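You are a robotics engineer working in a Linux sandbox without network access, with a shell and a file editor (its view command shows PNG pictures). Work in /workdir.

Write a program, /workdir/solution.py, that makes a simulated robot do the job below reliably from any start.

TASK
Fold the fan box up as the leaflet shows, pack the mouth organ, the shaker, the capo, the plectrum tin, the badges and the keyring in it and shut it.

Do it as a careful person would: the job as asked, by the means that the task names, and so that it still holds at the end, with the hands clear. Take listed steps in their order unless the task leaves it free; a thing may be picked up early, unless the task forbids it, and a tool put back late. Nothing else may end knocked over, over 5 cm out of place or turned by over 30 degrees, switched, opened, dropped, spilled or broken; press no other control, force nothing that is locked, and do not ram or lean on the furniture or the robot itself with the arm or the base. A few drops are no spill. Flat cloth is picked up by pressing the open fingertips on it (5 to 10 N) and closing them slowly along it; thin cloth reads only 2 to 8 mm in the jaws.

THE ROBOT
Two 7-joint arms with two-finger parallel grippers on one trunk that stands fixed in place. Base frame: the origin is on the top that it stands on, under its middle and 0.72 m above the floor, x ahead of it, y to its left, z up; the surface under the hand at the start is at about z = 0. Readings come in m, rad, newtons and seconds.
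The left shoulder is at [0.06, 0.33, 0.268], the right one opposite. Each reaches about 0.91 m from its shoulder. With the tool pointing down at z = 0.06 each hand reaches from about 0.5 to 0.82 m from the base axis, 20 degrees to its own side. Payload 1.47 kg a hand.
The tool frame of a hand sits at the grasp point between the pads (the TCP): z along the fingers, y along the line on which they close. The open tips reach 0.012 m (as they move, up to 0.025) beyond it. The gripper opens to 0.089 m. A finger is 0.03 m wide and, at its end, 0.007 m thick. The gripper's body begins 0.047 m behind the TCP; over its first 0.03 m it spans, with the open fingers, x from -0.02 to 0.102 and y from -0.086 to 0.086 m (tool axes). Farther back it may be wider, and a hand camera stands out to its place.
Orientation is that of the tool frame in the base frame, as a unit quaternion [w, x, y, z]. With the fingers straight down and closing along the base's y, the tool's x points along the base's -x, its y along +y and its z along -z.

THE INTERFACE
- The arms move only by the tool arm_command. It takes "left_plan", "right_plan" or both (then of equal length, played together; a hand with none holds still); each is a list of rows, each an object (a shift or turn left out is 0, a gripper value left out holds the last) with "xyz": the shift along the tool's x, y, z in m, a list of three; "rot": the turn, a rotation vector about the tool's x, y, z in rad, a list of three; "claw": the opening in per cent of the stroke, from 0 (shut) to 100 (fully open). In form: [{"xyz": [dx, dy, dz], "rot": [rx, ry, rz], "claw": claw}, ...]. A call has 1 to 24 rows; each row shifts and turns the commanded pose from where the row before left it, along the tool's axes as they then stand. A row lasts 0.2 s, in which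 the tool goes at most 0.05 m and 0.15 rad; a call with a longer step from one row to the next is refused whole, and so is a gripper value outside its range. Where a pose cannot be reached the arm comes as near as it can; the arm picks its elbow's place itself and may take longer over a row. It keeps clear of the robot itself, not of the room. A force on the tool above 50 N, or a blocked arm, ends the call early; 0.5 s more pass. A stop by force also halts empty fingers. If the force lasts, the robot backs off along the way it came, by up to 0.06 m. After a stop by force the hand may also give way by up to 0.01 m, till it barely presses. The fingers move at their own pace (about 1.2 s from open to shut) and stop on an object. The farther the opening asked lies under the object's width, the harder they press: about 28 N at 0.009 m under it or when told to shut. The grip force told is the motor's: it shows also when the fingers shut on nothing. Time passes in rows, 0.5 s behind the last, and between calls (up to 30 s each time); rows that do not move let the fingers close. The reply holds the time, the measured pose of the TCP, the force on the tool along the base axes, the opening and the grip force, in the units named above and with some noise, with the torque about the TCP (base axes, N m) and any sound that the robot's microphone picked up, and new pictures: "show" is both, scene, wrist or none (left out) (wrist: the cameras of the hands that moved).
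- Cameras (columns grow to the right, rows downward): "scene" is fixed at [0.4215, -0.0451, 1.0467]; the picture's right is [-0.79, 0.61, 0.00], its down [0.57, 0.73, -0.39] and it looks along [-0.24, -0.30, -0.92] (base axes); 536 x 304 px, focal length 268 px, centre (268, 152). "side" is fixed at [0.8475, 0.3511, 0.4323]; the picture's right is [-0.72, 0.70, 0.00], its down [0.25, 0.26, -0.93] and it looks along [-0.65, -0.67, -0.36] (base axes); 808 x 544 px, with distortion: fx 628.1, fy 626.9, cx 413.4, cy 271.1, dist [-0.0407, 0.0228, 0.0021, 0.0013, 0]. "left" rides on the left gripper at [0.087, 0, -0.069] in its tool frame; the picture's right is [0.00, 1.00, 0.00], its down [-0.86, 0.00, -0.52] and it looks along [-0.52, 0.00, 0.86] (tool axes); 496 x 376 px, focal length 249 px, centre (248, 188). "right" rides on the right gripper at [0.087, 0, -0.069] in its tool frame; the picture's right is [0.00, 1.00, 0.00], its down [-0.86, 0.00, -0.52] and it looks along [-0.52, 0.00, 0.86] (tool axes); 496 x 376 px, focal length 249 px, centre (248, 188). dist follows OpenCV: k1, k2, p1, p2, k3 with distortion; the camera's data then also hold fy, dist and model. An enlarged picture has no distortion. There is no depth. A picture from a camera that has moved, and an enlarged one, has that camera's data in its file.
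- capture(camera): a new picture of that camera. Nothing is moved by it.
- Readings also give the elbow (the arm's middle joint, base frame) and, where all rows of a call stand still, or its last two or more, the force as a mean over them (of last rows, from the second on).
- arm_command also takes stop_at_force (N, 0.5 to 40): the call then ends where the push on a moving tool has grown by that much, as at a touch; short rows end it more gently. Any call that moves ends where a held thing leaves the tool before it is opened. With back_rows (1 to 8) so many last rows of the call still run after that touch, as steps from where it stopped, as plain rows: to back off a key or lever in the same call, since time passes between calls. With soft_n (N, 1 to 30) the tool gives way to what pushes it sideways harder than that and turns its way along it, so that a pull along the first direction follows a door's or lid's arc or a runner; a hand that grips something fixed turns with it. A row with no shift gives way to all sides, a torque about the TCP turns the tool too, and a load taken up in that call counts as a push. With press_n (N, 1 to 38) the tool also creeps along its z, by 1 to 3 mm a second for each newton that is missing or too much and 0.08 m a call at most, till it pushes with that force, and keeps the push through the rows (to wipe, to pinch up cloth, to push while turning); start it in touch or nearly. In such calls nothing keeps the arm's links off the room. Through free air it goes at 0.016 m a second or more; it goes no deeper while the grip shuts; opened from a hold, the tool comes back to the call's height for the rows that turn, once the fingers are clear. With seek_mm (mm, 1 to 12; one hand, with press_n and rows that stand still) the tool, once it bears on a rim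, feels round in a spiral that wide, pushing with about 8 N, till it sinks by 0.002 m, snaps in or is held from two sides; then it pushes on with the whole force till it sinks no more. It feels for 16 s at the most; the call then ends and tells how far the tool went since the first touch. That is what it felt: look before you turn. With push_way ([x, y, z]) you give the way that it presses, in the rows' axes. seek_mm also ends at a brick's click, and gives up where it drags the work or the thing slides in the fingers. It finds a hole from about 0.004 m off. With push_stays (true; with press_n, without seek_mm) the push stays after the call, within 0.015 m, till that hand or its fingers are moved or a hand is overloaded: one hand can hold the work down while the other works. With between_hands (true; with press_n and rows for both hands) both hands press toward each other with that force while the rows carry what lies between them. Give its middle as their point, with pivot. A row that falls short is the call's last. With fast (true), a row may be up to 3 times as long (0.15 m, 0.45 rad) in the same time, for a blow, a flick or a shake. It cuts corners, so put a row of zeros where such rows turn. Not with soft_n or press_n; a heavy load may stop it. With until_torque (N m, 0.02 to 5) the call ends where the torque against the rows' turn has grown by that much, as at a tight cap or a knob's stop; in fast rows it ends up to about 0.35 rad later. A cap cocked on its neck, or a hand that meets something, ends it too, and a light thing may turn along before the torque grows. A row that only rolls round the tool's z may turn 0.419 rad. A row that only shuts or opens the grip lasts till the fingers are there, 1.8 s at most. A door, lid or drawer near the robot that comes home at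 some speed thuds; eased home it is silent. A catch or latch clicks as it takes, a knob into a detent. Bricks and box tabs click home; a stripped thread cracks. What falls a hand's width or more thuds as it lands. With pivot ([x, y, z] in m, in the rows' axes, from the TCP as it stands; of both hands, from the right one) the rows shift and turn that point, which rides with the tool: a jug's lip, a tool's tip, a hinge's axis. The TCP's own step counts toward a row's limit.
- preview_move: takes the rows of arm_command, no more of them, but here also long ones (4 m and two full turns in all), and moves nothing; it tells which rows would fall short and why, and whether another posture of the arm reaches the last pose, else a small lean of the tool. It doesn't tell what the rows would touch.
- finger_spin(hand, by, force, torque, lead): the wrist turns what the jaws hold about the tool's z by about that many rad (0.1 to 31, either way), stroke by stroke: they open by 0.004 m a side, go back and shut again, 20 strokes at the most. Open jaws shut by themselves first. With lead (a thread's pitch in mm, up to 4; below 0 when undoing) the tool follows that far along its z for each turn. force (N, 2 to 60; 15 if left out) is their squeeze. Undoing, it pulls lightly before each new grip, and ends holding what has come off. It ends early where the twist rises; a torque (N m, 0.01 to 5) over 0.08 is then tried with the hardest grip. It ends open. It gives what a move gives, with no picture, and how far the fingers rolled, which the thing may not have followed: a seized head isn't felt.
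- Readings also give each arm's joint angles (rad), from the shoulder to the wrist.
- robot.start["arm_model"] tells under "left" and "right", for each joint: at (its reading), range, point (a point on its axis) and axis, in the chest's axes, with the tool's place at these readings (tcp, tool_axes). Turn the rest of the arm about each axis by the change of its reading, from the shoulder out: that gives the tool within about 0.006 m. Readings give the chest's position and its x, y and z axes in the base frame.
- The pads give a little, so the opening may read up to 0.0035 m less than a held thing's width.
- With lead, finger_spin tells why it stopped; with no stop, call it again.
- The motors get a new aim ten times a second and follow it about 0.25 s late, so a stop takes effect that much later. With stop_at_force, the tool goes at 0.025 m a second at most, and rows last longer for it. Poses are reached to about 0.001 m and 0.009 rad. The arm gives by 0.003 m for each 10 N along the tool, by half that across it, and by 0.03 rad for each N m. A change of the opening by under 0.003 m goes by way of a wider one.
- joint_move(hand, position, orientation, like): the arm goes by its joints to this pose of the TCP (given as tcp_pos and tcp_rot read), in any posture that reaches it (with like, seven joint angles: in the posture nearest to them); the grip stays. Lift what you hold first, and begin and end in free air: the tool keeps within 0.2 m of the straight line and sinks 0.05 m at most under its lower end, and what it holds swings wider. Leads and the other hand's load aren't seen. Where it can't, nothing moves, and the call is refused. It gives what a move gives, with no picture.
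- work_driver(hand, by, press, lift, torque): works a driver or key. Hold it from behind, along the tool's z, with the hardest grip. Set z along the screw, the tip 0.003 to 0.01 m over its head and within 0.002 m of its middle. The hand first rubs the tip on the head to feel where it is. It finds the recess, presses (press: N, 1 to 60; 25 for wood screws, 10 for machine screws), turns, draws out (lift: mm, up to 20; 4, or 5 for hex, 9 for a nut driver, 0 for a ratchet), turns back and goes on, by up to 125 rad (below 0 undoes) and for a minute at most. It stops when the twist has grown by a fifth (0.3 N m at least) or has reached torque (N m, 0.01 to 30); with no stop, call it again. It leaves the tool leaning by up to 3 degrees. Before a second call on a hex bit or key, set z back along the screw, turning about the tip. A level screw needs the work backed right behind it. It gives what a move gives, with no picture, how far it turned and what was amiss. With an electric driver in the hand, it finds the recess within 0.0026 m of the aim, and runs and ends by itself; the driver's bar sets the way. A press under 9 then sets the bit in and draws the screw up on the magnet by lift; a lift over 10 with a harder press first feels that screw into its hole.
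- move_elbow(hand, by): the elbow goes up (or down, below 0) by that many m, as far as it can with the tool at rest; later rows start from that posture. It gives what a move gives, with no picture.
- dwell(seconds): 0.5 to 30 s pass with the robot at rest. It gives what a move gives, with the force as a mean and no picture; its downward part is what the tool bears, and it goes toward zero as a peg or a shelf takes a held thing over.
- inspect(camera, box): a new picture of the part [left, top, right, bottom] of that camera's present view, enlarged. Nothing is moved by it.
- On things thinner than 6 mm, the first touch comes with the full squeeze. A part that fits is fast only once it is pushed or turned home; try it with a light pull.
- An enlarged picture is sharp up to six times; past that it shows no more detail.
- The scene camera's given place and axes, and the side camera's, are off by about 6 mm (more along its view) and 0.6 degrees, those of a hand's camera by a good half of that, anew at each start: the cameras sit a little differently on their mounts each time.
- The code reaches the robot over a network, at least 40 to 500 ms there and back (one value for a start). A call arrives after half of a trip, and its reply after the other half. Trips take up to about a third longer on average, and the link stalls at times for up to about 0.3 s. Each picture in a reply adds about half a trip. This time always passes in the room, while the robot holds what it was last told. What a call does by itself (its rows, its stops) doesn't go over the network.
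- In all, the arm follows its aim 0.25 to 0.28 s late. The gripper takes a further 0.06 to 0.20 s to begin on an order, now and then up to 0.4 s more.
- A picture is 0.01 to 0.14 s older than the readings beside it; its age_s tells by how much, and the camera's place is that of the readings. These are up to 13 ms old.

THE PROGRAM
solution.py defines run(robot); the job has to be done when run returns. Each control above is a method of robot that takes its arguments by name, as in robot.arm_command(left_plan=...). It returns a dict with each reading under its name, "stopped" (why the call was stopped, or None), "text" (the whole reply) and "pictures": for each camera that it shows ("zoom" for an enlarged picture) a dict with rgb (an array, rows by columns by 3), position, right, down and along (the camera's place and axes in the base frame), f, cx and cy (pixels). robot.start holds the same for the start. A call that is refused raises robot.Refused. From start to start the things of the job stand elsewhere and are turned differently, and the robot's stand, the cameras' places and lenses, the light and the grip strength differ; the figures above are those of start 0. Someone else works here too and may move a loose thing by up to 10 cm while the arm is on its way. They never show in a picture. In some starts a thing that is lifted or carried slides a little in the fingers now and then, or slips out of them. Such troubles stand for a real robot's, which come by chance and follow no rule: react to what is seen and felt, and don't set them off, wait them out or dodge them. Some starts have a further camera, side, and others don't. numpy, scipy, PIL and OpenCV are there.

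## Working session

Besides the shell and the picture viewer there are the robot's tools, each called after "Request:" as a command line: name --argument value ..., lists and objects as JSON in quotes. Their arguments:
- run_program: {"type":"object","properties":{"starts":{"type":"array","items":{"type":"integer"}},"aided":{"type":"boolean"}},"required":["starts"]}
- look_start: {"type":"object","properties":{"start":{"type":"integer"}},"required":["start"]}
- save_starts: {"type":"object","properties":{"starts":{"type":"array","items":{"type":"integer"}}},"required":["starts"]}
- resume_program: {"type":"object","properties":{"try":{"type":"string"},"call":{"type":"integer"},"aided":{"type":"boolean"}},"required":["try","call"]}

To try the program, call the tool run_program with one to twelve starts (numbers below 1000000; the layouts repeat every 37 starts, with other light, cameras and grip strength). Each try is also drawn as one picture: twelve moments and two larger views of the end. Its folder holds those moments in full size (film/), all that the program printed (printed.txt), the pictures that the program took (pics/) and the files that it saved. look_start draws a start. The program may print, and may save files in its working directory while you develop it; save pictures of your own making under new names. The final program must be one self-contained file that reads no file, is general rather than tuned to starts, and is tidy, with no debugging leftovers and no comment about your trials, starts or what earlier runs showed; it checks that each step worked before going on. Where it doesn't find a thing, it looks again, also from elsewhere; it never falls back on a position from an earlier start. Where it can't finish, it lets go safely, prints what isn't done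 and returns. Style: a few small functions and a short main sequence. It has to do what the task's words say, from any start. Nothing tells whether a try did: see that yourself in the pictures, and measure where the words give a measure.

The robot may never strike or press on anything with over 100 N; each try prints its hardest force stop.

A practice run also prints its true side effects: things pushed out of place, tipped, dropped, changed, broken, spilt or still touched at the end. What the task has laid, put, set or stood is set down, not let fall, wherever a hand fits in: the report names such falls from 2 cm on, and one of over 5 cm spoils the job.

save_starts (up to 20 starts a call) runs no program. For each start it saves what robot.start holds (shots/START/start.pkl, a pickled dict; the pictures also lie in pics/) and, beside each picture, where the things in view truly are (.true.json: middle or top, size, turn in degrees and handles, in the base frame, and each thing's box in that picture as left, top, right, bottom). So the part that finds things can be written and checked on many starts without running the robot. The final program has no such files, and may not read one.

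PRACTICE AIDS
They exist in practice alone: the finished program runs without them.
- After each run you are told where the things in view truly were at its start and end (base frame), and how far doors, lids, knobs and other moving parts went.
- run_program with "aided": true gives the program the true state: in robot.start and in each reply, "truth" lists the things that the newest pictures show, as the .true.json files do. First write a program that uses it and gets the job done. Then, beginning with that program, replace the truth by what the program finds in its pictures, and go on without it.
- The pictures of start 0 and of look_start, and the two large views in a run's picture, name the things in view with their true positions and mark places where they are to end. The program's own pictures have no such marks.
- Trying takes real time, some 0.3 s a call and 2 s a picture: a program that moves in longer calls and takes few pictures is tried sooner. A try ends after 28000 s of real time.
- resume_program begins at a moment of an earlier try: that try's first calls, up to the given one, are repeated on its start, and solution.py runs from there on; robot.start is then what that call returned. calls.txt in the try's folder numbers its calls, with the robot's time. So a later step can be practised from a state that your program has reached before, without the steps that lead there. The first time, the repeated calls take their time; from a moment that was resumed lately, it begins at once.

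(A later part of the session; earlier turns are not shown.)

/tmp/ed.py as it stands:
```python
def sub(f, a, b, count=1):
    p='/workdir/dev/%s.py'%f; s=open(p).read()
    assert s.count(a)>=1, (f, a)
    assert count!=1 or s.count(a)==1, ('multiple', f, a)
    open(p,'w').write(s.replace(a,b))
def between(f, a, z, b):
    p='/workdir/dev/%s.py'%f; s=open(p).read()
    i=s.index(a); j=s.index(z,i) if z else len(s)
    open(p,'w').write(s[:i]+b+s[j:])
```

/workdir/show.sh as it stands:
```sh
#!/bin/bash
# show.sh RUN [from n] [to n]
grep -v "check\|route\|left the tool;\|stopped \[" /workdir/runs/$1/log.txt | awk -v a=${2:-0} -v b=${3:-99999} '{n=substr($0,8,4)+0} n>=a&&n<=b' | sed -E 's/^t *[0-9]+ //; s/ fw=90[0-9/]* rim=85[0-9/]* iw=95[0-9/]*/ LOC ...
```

Request:
run_program --starts '[20,21,22,23,24,25,26]' --aided false

```text
start 20: the program ran to its end; ended at 2675 s after 1096 calls; force stops 0; side effects: none; picture: runs/069_start20/film.png
truly, at the start (base frame, m): fan box middle [0.106, 0.173, 0.002], turned -178.0 degrees; mouth organ middle [0.189, 0.508, 0.019], turned 62.0 degrees; fan box inside top [0.106, 0.171, 0.003], turned -178.0 degrees; shaker middle [0.051, 0.589, 0.018], turned 63.0 degrees; capo middle [0.12, 0.548, 0.017], turned 58.0 degrees; plectrum tin middle [0.244, 0.603, 0.016], turned 57.0 degrees; badges middle [0.106, 0.684, 0.017], turned 60.0 degrees; keyring middle [0.175, 0.643, 0.018], turned 64.0 degrees; box leaflet middle [0.472, 0.053, 0.133], turned -73.0 degrees; gift board middle [0.143, 0.587, 0.004], turned 60.0 degrees; fan box left back ear middle [0.232, 0.06, 0.002], turned to 0.0 degrees (shut 90.0, open 0.0); fan box left side middle [0.228, 0.177, 0.002], turned to 0.0 degrees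 (shut 90.0, open 0.0); fan box left lid wing middle [0.226, -0.056, 0.002], turned to 0.0 degrees (shut 90.0, open 0.0); fan box left front ear middle [0.224, 0.295, 0.002], turned to -0.0 degrees (shut 90.0, open 0.0); fan box back wall middle [0.11, 0.056, 0.002], turned to -0.0 degrees (shut 90.0, open 0.0); fan box lid middle [0.114, -0.056, 0.002], turned to 0.0 degrees (shut 90.0, open 0.0)
truly, at the end (base frame, m): fan box middle [0.223, 0.196, 0.002], turned -175.0 degrees; mouth organ middle [0.281, 0.176, 0.014], turned -84.0 degrees; fan box inside top [0.223, 0.194, 0.003], turned -175.0 degrees; shaker middle [0.221, 0.244, 0.013], turned -85.0 degrees; capo middle [0.234, 0.158, 0.012], turned -86.0 degrees; plectrum tin middle [0.244, 0.603, 0.016], turned 57.0 degrees; badges middle [0.106, 0.684, 0.017], turned 60.0 degrees; keyring middle [0.175, 0.643, 0.018], turned 64.0 degrees; patch chart middle [0.579, 0.57, 0.133], turned -90.0 degrees; fan box wall top middle [0.215, 0.284, 0.053], turned to 81.5 degrees (shut 90.0, open 0.0); fan box front wall middle [0.215, 0.287, 0.027], turned to 89.5 degrees (shut 90.0, open 0.0); fan box inner wall middle [0.215, 0.28, 0.028], turned to 97.6 degrees (shut 90.0, open 0.0); gift board middle [0.143, 0.587, 0.004], turned 60.0 degrees; fan box right front ear middle [0.148, 0.278, 0.027], turned to 89.6 degrees (shut 90.0, open 0.0); fan box left side middle [0.319, 0.205, 0.027], turned to 89.9 degrees (shut 90.0, open 0.0)
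truly, parts that move: fan box left back ear turns from 90 (shut) to 0 (open) degrees: 0 at the start, -78.8 to 166.6 on the way, 89.8 at the end; fan box left side turns from 90 (shut) to 0 (open) degrees: 0 at the start, 0 to 161.4 on the way, 89.9 at the end; fan box left lid wing turns from 90 (shut) to 0 (open) degrees: 0 at the start, 0 to 172 on the way, 100.7 at the end; fan box left front ear turns from 90 (shut) to 0 (open) degrees: -0 at the start, -78.8 to 157.2 on the way, 89.6 at the end; fan box back wall turns from 90 (shut) to 0 (open) degrees: -0 at the start, -1.2 to 88.6 on the way, 28.6 at the end; fan box lid turns from 90 (shut) to 0 (open) degrees: 0 at the start, -1.7 to 8.1 on the way, 7.9 at the end; fan box inner wall turns from 90 (shut) to 0 (open) degrees: 0 at the start, -1.6 to 109.6 on the way, 97.6 at the end; lead tester power switch turns from 0 (shut) to 50 (open) degrees: -0 at the start, -0 to -0 on the way, -0 at the end
Stopped, because joint_move was refused (it found no way there; nothing moved). Not done: plectrum tin, badges, keyring, mouth organ, shaker, capo, lid.
t2675 n1087 END real 5009

start 21: the program ran to its end; ended at 1455 s after 766 calls; force stops 0; side effects: none; picture: runs/069_start21/film.png
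truly, at the start (base frame, m): fan box middle [0.194, -0.139, 0.002], turned 30.0 degrees; mouth organ middle [0.255, -0.566, 0.019], turned 145.0 degrees; fan box inside top [0.193, -0.137, 0.003], turned 30.0 degrees; shaker middle [0.159, -0.694, 0.018], turned 146.0 degrees; capo middle [0.207, -0.63, 0.017], turned 141.0 degrees; plectrum tin middle [0.166, -0.5, 0.016], turned 140.0 degrees; badges middle [0.071, -0.628, 0.017], turned 143.0 degrees; keyring middle [0.119, -0.564, 0.018], turned 147.0 degrees; fan box right front ear middle [0.358, -0.18, 0.002], turned to -0.0 degrees (shut 90.0, open 0.0); lead tester power switch middle [-0.075, -0.928, 0.122], turned to -0.0 degrees (shut 0.0, open 50.0); fan box right side middle [0.3, -0.078, 0.002], turned to 0.0 degrees (shut 90.0, open 0.0); gift board middle [0.171, -0.603, 0.004], turned 143.0 degrees; fan box right back ear middle [0.242, 0.023, 0.002], turned to 0.0 degrees (shut 90.0, open 0.0); fan box front wall middle [0.252, -0.241, 0.002], turned to -0.0 degrees (shut 90.0, open 0.0); fan box wall top middle [0.266, -0.266, 0.002], turned to -0.0 degrees (shut 90.0, open 0.0); fan box inner wall middle [0.281, -0.29, 0.002], turned to 0.0 degrees (shut 90.0, open 0.0)
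truly, at the end (base frame, m): fan box middle [0.335, 0.0, 0.002], turned 4.0 degrees; mouth organ middle [0.274, 0.025, 0.014], turned 94.0 degrees; fan box inside top [0.335, 0.001, 0.003], turned 4.0 degrees; shaker middle [0.337, -0.038, 0.013], turned -85.0 degrees; capo middle [0.323, 0.042, 0.012], turned -86.0 degrees; plectrum tin middle [0.39, -0.038, 0.011], turned 94.0 degrees; badges middle [0.386, 0.041, 0.012], turned -33.0 degrees; keyring middle [0.283, -0.058, 0.013], turned -86.0 degrees; fan box wall top middle [0.341, -0.089, 0.053], turned to 81.4 degrees (shut 90.0, open 0.0); fan box lid middle [0.335, 0.007, 0.052], turned to 92.5 degrees (shut 90.0, open 0.0); fan box lid flap middle [0.34, -0.08, 0.031], turned to 87.2 degrees (shut 90.0, open 0.0); fan box inner wall middle [0.341, -0.085, 0.028], turned to 97.7 degrees (shut 90.0, open 0.0); fan box front wall middle [0.341, -0.092, 0.027], turned to 89.5 degrees (shut 90.0, open 0.0); fan box right front ear middle [0.408, -0.084, 0.027], turned to 89.6 degrees (shut 90.0, open 0.0); fan box left front ear middle [0.274, -0.093, 0.027], turned to 89.6 degrees (shut 90.0, open 0.0); fan box back wall middle [0.329, 0.092, 0.027], turned to 87.6 degrees (shut 90.0, open 0.0)
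truly, parts that move: fan box right front ear turns from 90 (shut) to 0 (open) degrees: -0 at the start, -78.8 to 152.7 on the way, 89.6 at the end; lead tester power switch turns from 0 (shut) to 50 (open) degrees: -0 at the start, -0 to -0 on the way, -0 at the end; fan box right side turns from 90 (shut) to 0 (open) degrees: 0 at the start, 0 to 161.4 on the way, 90 at the end; fan box right back ear turns from 90 (shut) to 0 (open) degrees: 0 at the start, -78.9 to 164.3 on the way, 89.5 at the end; fan box front wall turns from 90 (shut) to 0 (open) degrees: -0 at the start, -1.1 to 90.5 on the way, 89.5 at the end; fan box wall top turns from 90 (shut) to 0 (open) degrees: -0 at the start, -0 to 97.6 on the way, 81.4 at the end; fan box inner wall turns from 90 (shut) to 0 (open) degrees: 0 at the start, -1.6 to 110.5 on the way, 97.7 at the end; lead tester test button slides from 0 (shut) to 2 (open) mm: -0 at the start, -0 to -0 on the way, -0 at the end
t1454 n766 END real 1516

start 22: the program ran to its end; ended at 600 s after 244 calls; force stops 0; side effects: none; picture: runs/069_start22/film.png
truly, at the start (base frame, m): fan box middle [0.203, 0.075, 0.002], turned 176.0 degrees; mouth organ middle [0.159, 0.611, 0.019], turned -89.0 degrees; fan box inside top [0.203, 0.074, 0.003], turned 176.0 degrees; shaker middle [0.319, 0.607, 0.018], turned -88.0 degrees; capo middle [0.239, 0.609, 0.017], turned -93.0 degrees; plectrum tin middle [0.157, 0.501, 0.016], turned -94.0 degrees; badges middle [0.317, 0.497, 0.017], turned -91.0 degrees; keyring middle [0.237, 0.499, 0.018], turned -87.0 degrees; box leaflet middle [0.526, 0.081, 0.133], turned -89.0 degrees; fan box left side middle [0.325, 0.066, 0.002], turned to 0.0 degrees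 (shut 90.0, open 0.0); fan box left back ear middle [0.315, -0.05, 0.002], turned to 0.0 degrees (shut 90.0, open 0.0); fan box left front ear middle [0.334, 0.183, 0.002], turned to -0.0 degrees (shut 90.0, open 0.0); fan box left lid wing middle [0.297, -0.165, 0.002], turned to 0.0 degrees (shut 90.0, open 0.0); fan box back wall middle [0.194, -0.041, 0.002], turned to -0.0 degrees (shut 90.0, open 0.0); gift board middle [0.238, 0.564, 0.004], turned -91.0 degrees; fan box front wall middle [0.212, 0.192, 0.002], turned to -0.0 degrees (shut 90.0, open 0.0)
truly, at the end (base frame, m): fan box middle [0.219, -0.116, 0.002], turned 175.0 degrees; mouth organ middle [0.159, 0.611, 0.019], turned -89.0 degrees; fan box inside top [0.219, -0.118, 0.003], turned 175.0 degrees; shaker middle [0.319, 0.607, 0.018], turned -88.0 degrees; capo middle [0.239, 0.609, 0.017], turned -93.0 degrees; plectrum tin middle [0.157, 0.501, 0.016], turned -94.0 degrees; badges middle [0.317, 0.497, 0.017], turned -91.0 degrees; keyring middle [0.237, 0.499, 0.018], turned -87.0 degrees; fan box left side middle [0.315, -0.125, 0.027], turned to 92.1 degrees (shut 90.0, open 0.0); fan box right side middle [0.098, -0.106, 0.002], turned to 0.2 degrees (shut 90.0, open 0.0); fan box left back ear middle [0.323, -0.236, 0.028], turned to -39.7 degrees (shut 90.0, open 0.0); fan box left front ear middle [0.343, -0.016, 0.028], turned to -39.7 degrees (shut 90.0, open 0.0); fan box right back ear middle [0.088, -0.222, 0.002], turned to 0.1 degrees (shut 90.0, open 0.0); fan box right front ear middle [0.108, 0.011, 0.002], turned to -0.0 degrees (shut 90.0, open 0.0); fan box back wall middle [0.209, -0.233, 0.002], turned to 0.0 degrees (shut 90.0, open 0.0); fan box front wall middle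 [0.229, 0.0, 0.002], turned to 0.1 degrees (shut 90.0, open 0.0)
truly, parts that move: fan box left side turns from 90 (shut) to 0 (open) degrees: 0 at the start, 0 to 161 on the way, 92.1 at the end; fan box left back ear turns from 90 (shut) to 0 (open) degrees: 0 at the start, -78.2 to 0.2 on the way, -39.7 at the end; fan box left front ear turns from 90 (shut) to 0 (open) degrees: -0 at the start, -78.3 to -0 on the way, -39.7 at the end; fan box left lid wing turns from 90 (shut) to 0 (open) degrees: 0 at the start, 0 to 0 on the way, 0 at the end; fan box back wall turns from 90 (shut) to 0 (open) degrees: -0 at the start, -0 to 0.1 on the way, 0 at the end; fan box front wall turns from 90 (shut) to 0 (open) degrees: -0 at the start, -0 to 0.1 on the way, 0.1 at the end; fan box wall top turns from 90 (shut) to 0 (open) degrees: -0 at the start, -0 to -0 on the way, -0 at the end; fan box inner wall turns from 90 (shut) to 0 (open) degrees: 0 at the start, 0 to 0 on the way, 0 at the end
Stopped, because the card does not stay. Not done: right side, left side, right front ear, left front ear, right back ear, left back ear, front wall, inner wall, tabs, right wing, left wing, flap, back wall, mouth organ, shaker, capo, plectrum tin, badges, keyring, lid.
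t 600 n244 END real 673

start 23: the program ran to its end; ended at 27 s after 13 calls; force stops 0; side effects: spk r is still touched; picture: runs/069_start23/film.png
truly, at the start (base frame, m): fan box middle [0.378, 0.25, 0.002], turned 94.0 degrees; mouth organ middle [0.739, 0.237, 0.019], turned -118.0 degrees; fan box inside top [0.376, 0.25, 0.003], turned 94.0 degrees; shaker middle [0.878, 0.157, 0.018], turned -117.0 degrees; capo middle [0.809, 0.197, 0.017], turned -122.0 degrees; plectrum tin middle [0.684, 0.141, 0.016], turned -123.0 degrees; badges middle [0.823, 0.062, 0.017], turned -120.0 degrees; keyring middle [0.754, 0.101, 0.018], turned -116.0 degrees; fan box right side middle [0.37, 0.372, 0.002], turned to 0.0 degrees (shut 90.0, open 0.0); box leaflet middle [0.309, -0.165, 0.133], turned -176.0 degrees; fan box right front ear middle [0.487, 0.38, 0.002], turned to -0.0 degrees (shut 90.0, open 0.0); fan box right back ear middle [0.253, 0.364, 0.002], turned to 0.0 degrees (shut 90.0, open 0.0); fan box left front ear middle [0.503, 0.136, 0.002], turned to -0.0 degrees (shut 90.0, open 0.0); fan box front wall middle [0.495, 0.258, 0.002], turned to -0.0 degrees (shut 90.0, open 0.0); fan box left side middle [0.386, 0.128, 0.002], turned to 0.0 degrees (shut 90.0, open 0.0); fan box wall top middle [0.524, 0.26, 0.002], turned to -0.0 degrees (shut 90.0, open 0.0)
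truly, at the end (base frame, m): fan box middle [0.378, 0.25, 0.002], turned 94.0 degrees; mouth organ middle [0.739, 0.237, 0.019], turned -118.0 degrees; fan box inside top [0.376, 0.25, 0.003], turned 94.0 degrees; shaker middle [0.878, 0.157, 0.018], turned -117.0 degrees; capo middle [0.809, 0.197, 0.017], turned -122.0 degrees; plectrum tin middle [0.684, 0.141, 0.016], turned -123.0 degrees; badges middle [0.823, 0.062, 0.017], turned -120.0 degrees; keyring middle [0.754, 0.101, 0.018], turned -116.0 degrees; right studio speaker middle [0.162, -0.847, 0.478], turned 51.0 degrees; headphones middle [0.26, -0.7, 0.157], turned 152.0 degrees; right studio speaker cord middle [0.006, -0.731, 0.206]; fan box right side middle [0.37, 0.372, 0.002], turned to 0.0 degrees (shut 90.0, open 0.0); fan box right back ear middle [0.253, 0.364, 0.002], turned to 0.0 degrees (shut 90.0, open 0.0); fan box right front ear middle [0.487, 0.38, 0.002], turned to -0.0 degrees (shut 90.0, open 0.0); fan box right lid wing middle [0.138, 0.346, 0.002], turned to 0.0 degrees (shut 90.0, open 0.0); fan box back wall middle [0.261, 0.242, 0.002], turned to -0.0 degrees (shut 90.0, open 0.0)
truly, parts that move: fan box right side turns from 90 (shut) to 0 (open) degrees: 0 at the start, 0 to 0 on the way, 0 at the end; fan box right front ear turns from 90 (shut) to 0 (open) degrees: -0 at the start, -0 to -0 on the way, -0 at the end; fan box right back ear turns from 90 (shut) to 0 (open) degrees: 0 at the start, 0 to 0 on the way, 0 at the end; fan box left front ear turns from 90 (shut) to 0 (open) degrees: -0 at the start, -0 to -0 on the way, -0 at the end; fan box front wall turns from 90 (shut) to 0 (open) degrees: -0 at the start, -0 to -0 on the way, -0 at the end; fan box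 left side turns from 90 (shut) to 0 (open) degrees: 0 at the start, 0 to 0 on the way, 0 at the end; fan box wall top turns from 90 (shut) to 0 (open) degrees: -0 at the start, -0 to -0 on the way, -0 at the end; fan box left back ear turns from 90 (shut) to 0 (open) degrees: 0 at the start, 0 to 0 on the way, 0 at the end
Stopped, because the right hand was stopped (stopped (right hand): the arm was blocked (hand on something outside); the commanded pose is now the measured one). Not done: right side, left side, right front ear, left front ear, right back ear, left back ear, front wall, inner wall, tabs, right wing, left wing, flap, back wall, mouth organ, shaker, capo, plectrum tin, badges, keyring, lid.
t  27 n 13 END real 27

start 24: the program ran to its end; ended at 1724 s after 849 calls; force stops 0; side effects: none; picture: runs/069_start24/film.png
truly, at the start (base frame, m): fan box middle [0.208, 0.177, 0.002], turned 169.0 degrees; mouth organ middle [0.278, 0.632, 0.019], turned 161.0 degrees; fan box inside top [0.208, 0.175, 0.003], turned 169.0 degrees; shaker middle [0.22, 0.483, 0.018], turned 162.0 degrees; capo middle [0.249, 0.557, 0.017], turned 157.0 degrees; plectrum tin middle [0.176, 0.672, 0.016], turned 156.0 degrees; badges middle [0.117, 0.523, 0.017], turned 159.0 degrees; keyring middle [0.146, 0.598, 0.018], turned 163.0 degrees; box leaflet middle [0.579, -0.005, 0.133], turned -95.0 degrees; fan box left back ear middle [0.306, 0.039, 0.002], turned to 0.0 degrees (shut 90.0, open 0.0); fan box left side middle [0.328, 0.154, 0.002], turned to 0.0 degrees (shut 90.0, open 0.0); fan box left lid wing middle [0.275, -0.073, 0.002], turned to 0.0 degrees (shut 90.0, open 0.0); fan box back wall middle [0.186, 0.061, 0.002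], turned to -0.0 degrees (shut 90.0, open 0.0); gift board middle [0.207, 0.574, 0.004], turned 159.0 degrees; fan box lid middle [0.165, -0.049, 0.002], turned to 0.0 degrees (shut 90.0, open 0.0); fan box left front ear middle [0.35, 0.269, 0.002], turned to -0.0 degrees (shut 90.0, open 0.0)
truly, at the end (base frame, m): fan box middle [0.341, 0.042, 0.002], turned 158.0 degrees; mouth organ middle [0.382, -0.005, 0.014], turned -112.0 degrees; fan box inside top [0.34, 0.04, 0.003], turned 158.0 degrees; shaker middle [0.356, 0.08, 0.013], turned 69.0 degrees; capo middle [0.33, -0.001, 0.012], turned 69.0 degrees; plectrum tin middle [0.308, 0.096, 0.011], turned 68.0 degrees; badges middle [0.279, 0.027, 0.012], turned 46.0 degrees; keyring middle [0.412, 0.071, 0.013], turned 68.0 degrees; fan box wall top middle [0.374, 0.124, 0.053], turned to 80.9 degrees (shut 90.0, open 0.0); fan box lid middle [0.338, 0.035, 0.052], turned to 92.7 degrees (shut 90.0, open 0.0); fan box lid flap middle [0.371, 0.116, 0.031], turned to 87.0 degrees (shut 90.0, open 0.0); fan box inner wall middle [0.373, 0.12, 0.029], turned to 98.2 degrees (shut 90.0, open 0.0); fan box right front ear middle [0.312, 0.149, 0.027], turned to 89.6 degrees (shut 90.0, open 0.0); fan box front wall middle [0.375, 0.127, 0.027], turned to 89.5 degrees (shut 90.0, open 0.0); fan box right side middle [0.251, 0.078, 0.027], turned to 90.0 degrees (shut 90.0, open 0.0); fan box left front ear middle [0.436, 0.099, 0.027], turned to 89.6 degrees (shut 90.0, open 0.0)
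truly, parts that move: fan box left back ear turns from 90 (shut) to 0 (open) degrees: 0 at the start, -78.9 to 165 on the way, 89.5 at the end; fan box left side turns from 90 (shut) to 0 (open) degrees: 0 at the start, 0 to 161.3 on the way, 89.8 at the end; fan box left lid wing turns from 90 (shut) to 0 (open) degrees: 0 at the start, 0 to 172 on the way, 100.2 at the end; fan box back wall turns from 90 (shut) to 0 (open) degrees: -0 at the start, -0.2 to 90.5 on the way, 87.6 at the end; fan box lid turns from 90 (shut) to 0 (open) degrees: 0 at the start, 0 to 92.7 on the way, 92.7 at the end; fan box left front ear turns from 90 (shut) to 0 (open) degrees: -0 at the start, -78.9 to 159.4 on the way, 89.6 at the end; fan box inner wall turns from 90 (shut) to 0 (open) degrees: 0 at the start, -1.6 to 110.8 on the way, 98.2 at the end; fan box wall top turns from 90 (shut) to 0 (open) degrees: -0 at the start, -0 to 97.7 on the way, 80.9 at the end
t1723 n849 END real 1937

start 25: the program ran to its end; ended at 1631 s after 728 calls; force stops 0; side effects: none; picture: runs/069_start25/film.png
truly, at the start (base frame, m): fan box middle [0.317, 0.242, 0.002], turned 30.0 degrees; mouth organ middle [0.35, -0.221, 0.019], turned 98.0 degrees; fan box inside top [0.316, 0.243, 0.003], turned 30.0 degrees; shaker middle [0.191, -0.237, 0.018], turned 99.0 degrees; capo middle [0.27, -0.229, 0.017], turned 94.0 degrees; plectrum tin middle [0.339, -0.111, 0.016], turned 93.0 degrees; badges middle [0.18, -0.127, 0.017], turned 96.0 degrees; keyring middle [0.26, -0.119, 0.018], turned 100.0 degrees; gift board middle [0.266, -0.184, 0.004], turned 96.0 degrees; fan box inner wall middle [0.404, 0.091, 0.002], turned to 0.0 degrees (shut 90.0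, open 0.0); fan box wall top middle [0.39, 0.115, 0.002], turned to -0.0 degrees (shut 90.0, open 0.0); fan box front wall middle [0.376, 0.14, 0.002], turned to -0.0 degrees (shut 90.0, open 0.0); fan box left front ear middle [0.27, 0.079, 0.002], turned to -0.0 degrees (shut 90.0, open 0.0); fan box right front ear middle [0.482, 0.201, 0.002], turned to -0.0 degrees (shut 90.0, open 0.0); fan box left side middle [0.211, 0.181, 0.002], turned to 0.0 degrees (shut 90.0, open 0.0); fan box right side middle [0.423, 0.303, 0.002], turned to 0.0 degrees (shut 90.0, open 0.0)
truly, at the end (base frame, m): fan box middle [0.401, 0.075, 0.002], turned 27.0 degrees; mouth organ middle [0.335, 0.07, 0.014], turned 118.0 degrees; fan box inside top [0.4, 0.076, 0.003], turned 27.0 degrees; shaker middle [0.416, 0.043, 0.013], turned 118.0 degrees; capo middle [0.373, 0.106, 0.012], turned 117.0 degrees; plectrum tin middle [0.464, 0.06, 0.011], turned 117.0 degrees; badges middle [0.429, 0.13, 0.012], turned 167.0 degrees; keyring middle [0.373, 0.003, 0.013], turned 117.0 degrees; fan box wall top middle [0.441, -0.004, 0.053], turned to 81.5 degrees (shut 90.0, open 0.0); fan box lid middle [0.397, 0.081, 0.051], turned to 93.6 degrees (shut 90.0, open 0.0); fan box left front ear middle [0.38, -0.035, 0.027], turned to 89.6 degrees (shut 90.0, open 0.0); fan box inner wall middle [0.439, -0.001, 0.028], turned to 97.7 degrees (shut 90.0, open 0.0); fan box lid flap middle [0.437, 0.003, 0.028], turned to 86.2 degrees (shut 90.0, open 0.0); fan box front wall middle [0.442, -0.007, 0.027], turned to 89.5 degrees (shut 90.0, open 0.0); fan box left lid wing middle [0.32, 0.039, 0.031], turned to 100.3 degrees (shut 90.0, open 0.0); fan box left side middle [0.314, 0.031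, 0.027], turned to 89.5 degrees (shut 90.0, open 0.0)
truly, parts that move: fan box inner wall turns from 90 (shut) to 0 (open) degrees: 0 at the start, 0 to 110.2 on the way, 97.7 at the end; fan box wall top turns from 90 (shut) to 0 (open) degrees: -0 at the start, -0 to 97.6 on the way, 81.5 at the end; fan box front wall turns from 90 (shut) to 0 (open) degrees: -0 at the start, -0.1 to 90.6 on the way, 89.5 at the end; fan box left front ear turns from 90 (shut) to 0 (open) degrees: -0 at the start, -52.7 to 161.7 on the way, 89.6 at the end; fan box right front ear turns from 90 (shut) to 0 (open) degrees: -0 at the start, -78.5 to 159 on the way, 89.6 at the end; fan box left side turns from 90 (shut) to 0 (open) degrees: 0 at the start, 0 to 154 on the way, 89.5 at the end; fan box right side turns from 90 (shut) to 0 (open) degrees: 0 at the start, 0 to 161.1 on the way, 90 at the end; fan box right lid wing turns from 90 (shut) to 0 (open) degrees: 0 at the start, 0 to 172 on the way, 101.7 at the end
t1629 n728 END real 1699

start 26: the program ran to its end; ended at 1828 s after 806 calls; force stops 1, the hardest at 50 N; side effects: none; picture: runs/069_start26/film.png
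truly, at the start (base frame, m): fan box middle [0.253, 0.286, 0.002], turned 0.0 degrees; mouth organ middle [0.412, -0.126, 0.019], turned 175.0 degrees; fan box inside top [0.253, 0.288, 0.003], turned 0.0 degrees; shaker middle [0.392, -0.285, 0.018], turned 176.0 degrees; capo middle [0.402, -0.206, 0.017], turned 171.0 degrees; plectrum tin middle [0.303, -0.112, 0.016], turned 170.0 degrees; badges middle [0.283, -0.271, 0.017], turned 173.0 degrees; keyring middle [0.293, -0.192, 0.018], turned 177.0 degrees; fan box right front ear middle [0.376, 0.17, 0.002], turned to -0.0 degrees (shut 90.0, open 0.0); fan box right side middle [0.375, 0.287, 0.002], turned to 0.0 degrees (shut 90.0, open 0.0); fan box wall top middle [0.254, 0.14, 0.002], turned to -0.0 degrees (shut 90.0, open 0.0); fan box front wall middle [0.254, 0.169, 0.002], turned to -0.0 degrees (shut 90.0, open 0.0); fan box inner wall middle [0.254, 0.112, 0.002], turned to 0.0 degrees (shut 90.0, open 0.0); fan box right back ear middle [0.374, 0.404, 0.002], turned to 0.0 degrees (shut 90.0, open 0.0); fan box left front ear middle [0.132, 0.168, 0.002], turned to -0.0 degrees (shut 90.0, open 0.0); gift board middle [0.357, -0.2, 0.004], turned 173.0 degrees
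truly, at the end (base frame, m): fan box middle [0.361, 0.08, 0.002], turned 29.0 degrees; fan box inside top [0.36, 0.081, 0.003], turned 29.0 degrees; shaker middle [0.384, 0.043, 0.013], turned -59.0 degrees; capo middle [0.333, 0.116, 0.012], turned 119.0 degrees; badges middle [0.386, 0.134, 0.012], turned -69.0 degrees; keyring middle [0.34, 0.004, 0.013], turned 119.0 degrees; fan box wall top middle [0.404, 0.003, 0.053], turned to 81.0 degrees (shut 90.0, open 0.0); fan box lid middle [0.357, 0.086, 0.05], turned to 94.0 degrees (shut 90.0, open 0.0); fan box left front ear middle [0.345, -0.03, 0.027], turned to 89.6 degrees (shut 90.0, open 0.0); fan box inner wall middle [0.402, 0.006, 0.029], turned to 98.1 degrees (shut 90.0, open 0.0); fan box front wall middle [0.406, 0.0, 0.027], turned to 89.5 degrees (shut 90.0, open 0.0); fan box lid flap middle [0.4, 0.01, 0.026], turned to 85.8 degrees (shut 90.0, open 0.0); fan box left lid wing middle [0.282, 0.041, 0.03], turned to 101.7 degrees (shut 90.0, open 0.0); fan box left side middle [0.276, 0.033, 0.027], turned to 89.8 degrees (shut 90.0, open 0.0); fan box right back ear middle [0.377, 0.19, 0.027], turned to 89.5 degrees (shut 90.0, open 0.0); fan box back wall middle [0.315, 0.161, 0.027], turned to 87.7 degrees (shut 90.0, open 0.0)
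truly, parts that move: fan box right front ear turns from 90 (shut) to 0 (open) degrees: -0 at the start, -78.9 to 160.7 on the way, 89.6 at the end; fan box right side turns from 90 (shut) to 0 (open) degrees: 0 at the start, 0 to 161.6 on the way, 89.9 at the end; fan box wall top turns from 90 (shut) to 0 (open) degrees: -0 at the start, -0 to 97.5 on the way, 81 at the end; fan box front wall turns from 90 (shut) to 0 (open) degrees: -0 at the start, -0.7 to 90.6 on the way, 89.5 at the end; fan box inner wall turns from 90 (shut) to 0 (open) degrees: 0 at the start, -1.1 to 110.1 on the way, 98.1 at the end; fan box right back ear turns from 90 (shut) to 0 (open) degrees: 0 at the start, -78.9 to 164.8 on the way, 89.5 at the end; fan box left front ear turns from 90 (shut) to 0 (open) degrees: -0 at the start, -78.8 to 156.4 on the way, 89.6 at the end; fan box right lid wing turns from 90 (shut) to 0 (open) degrees: 0 at the start, 0 to 172 on the way, 100.8 at the end
t1826 n806 END real 1823
```

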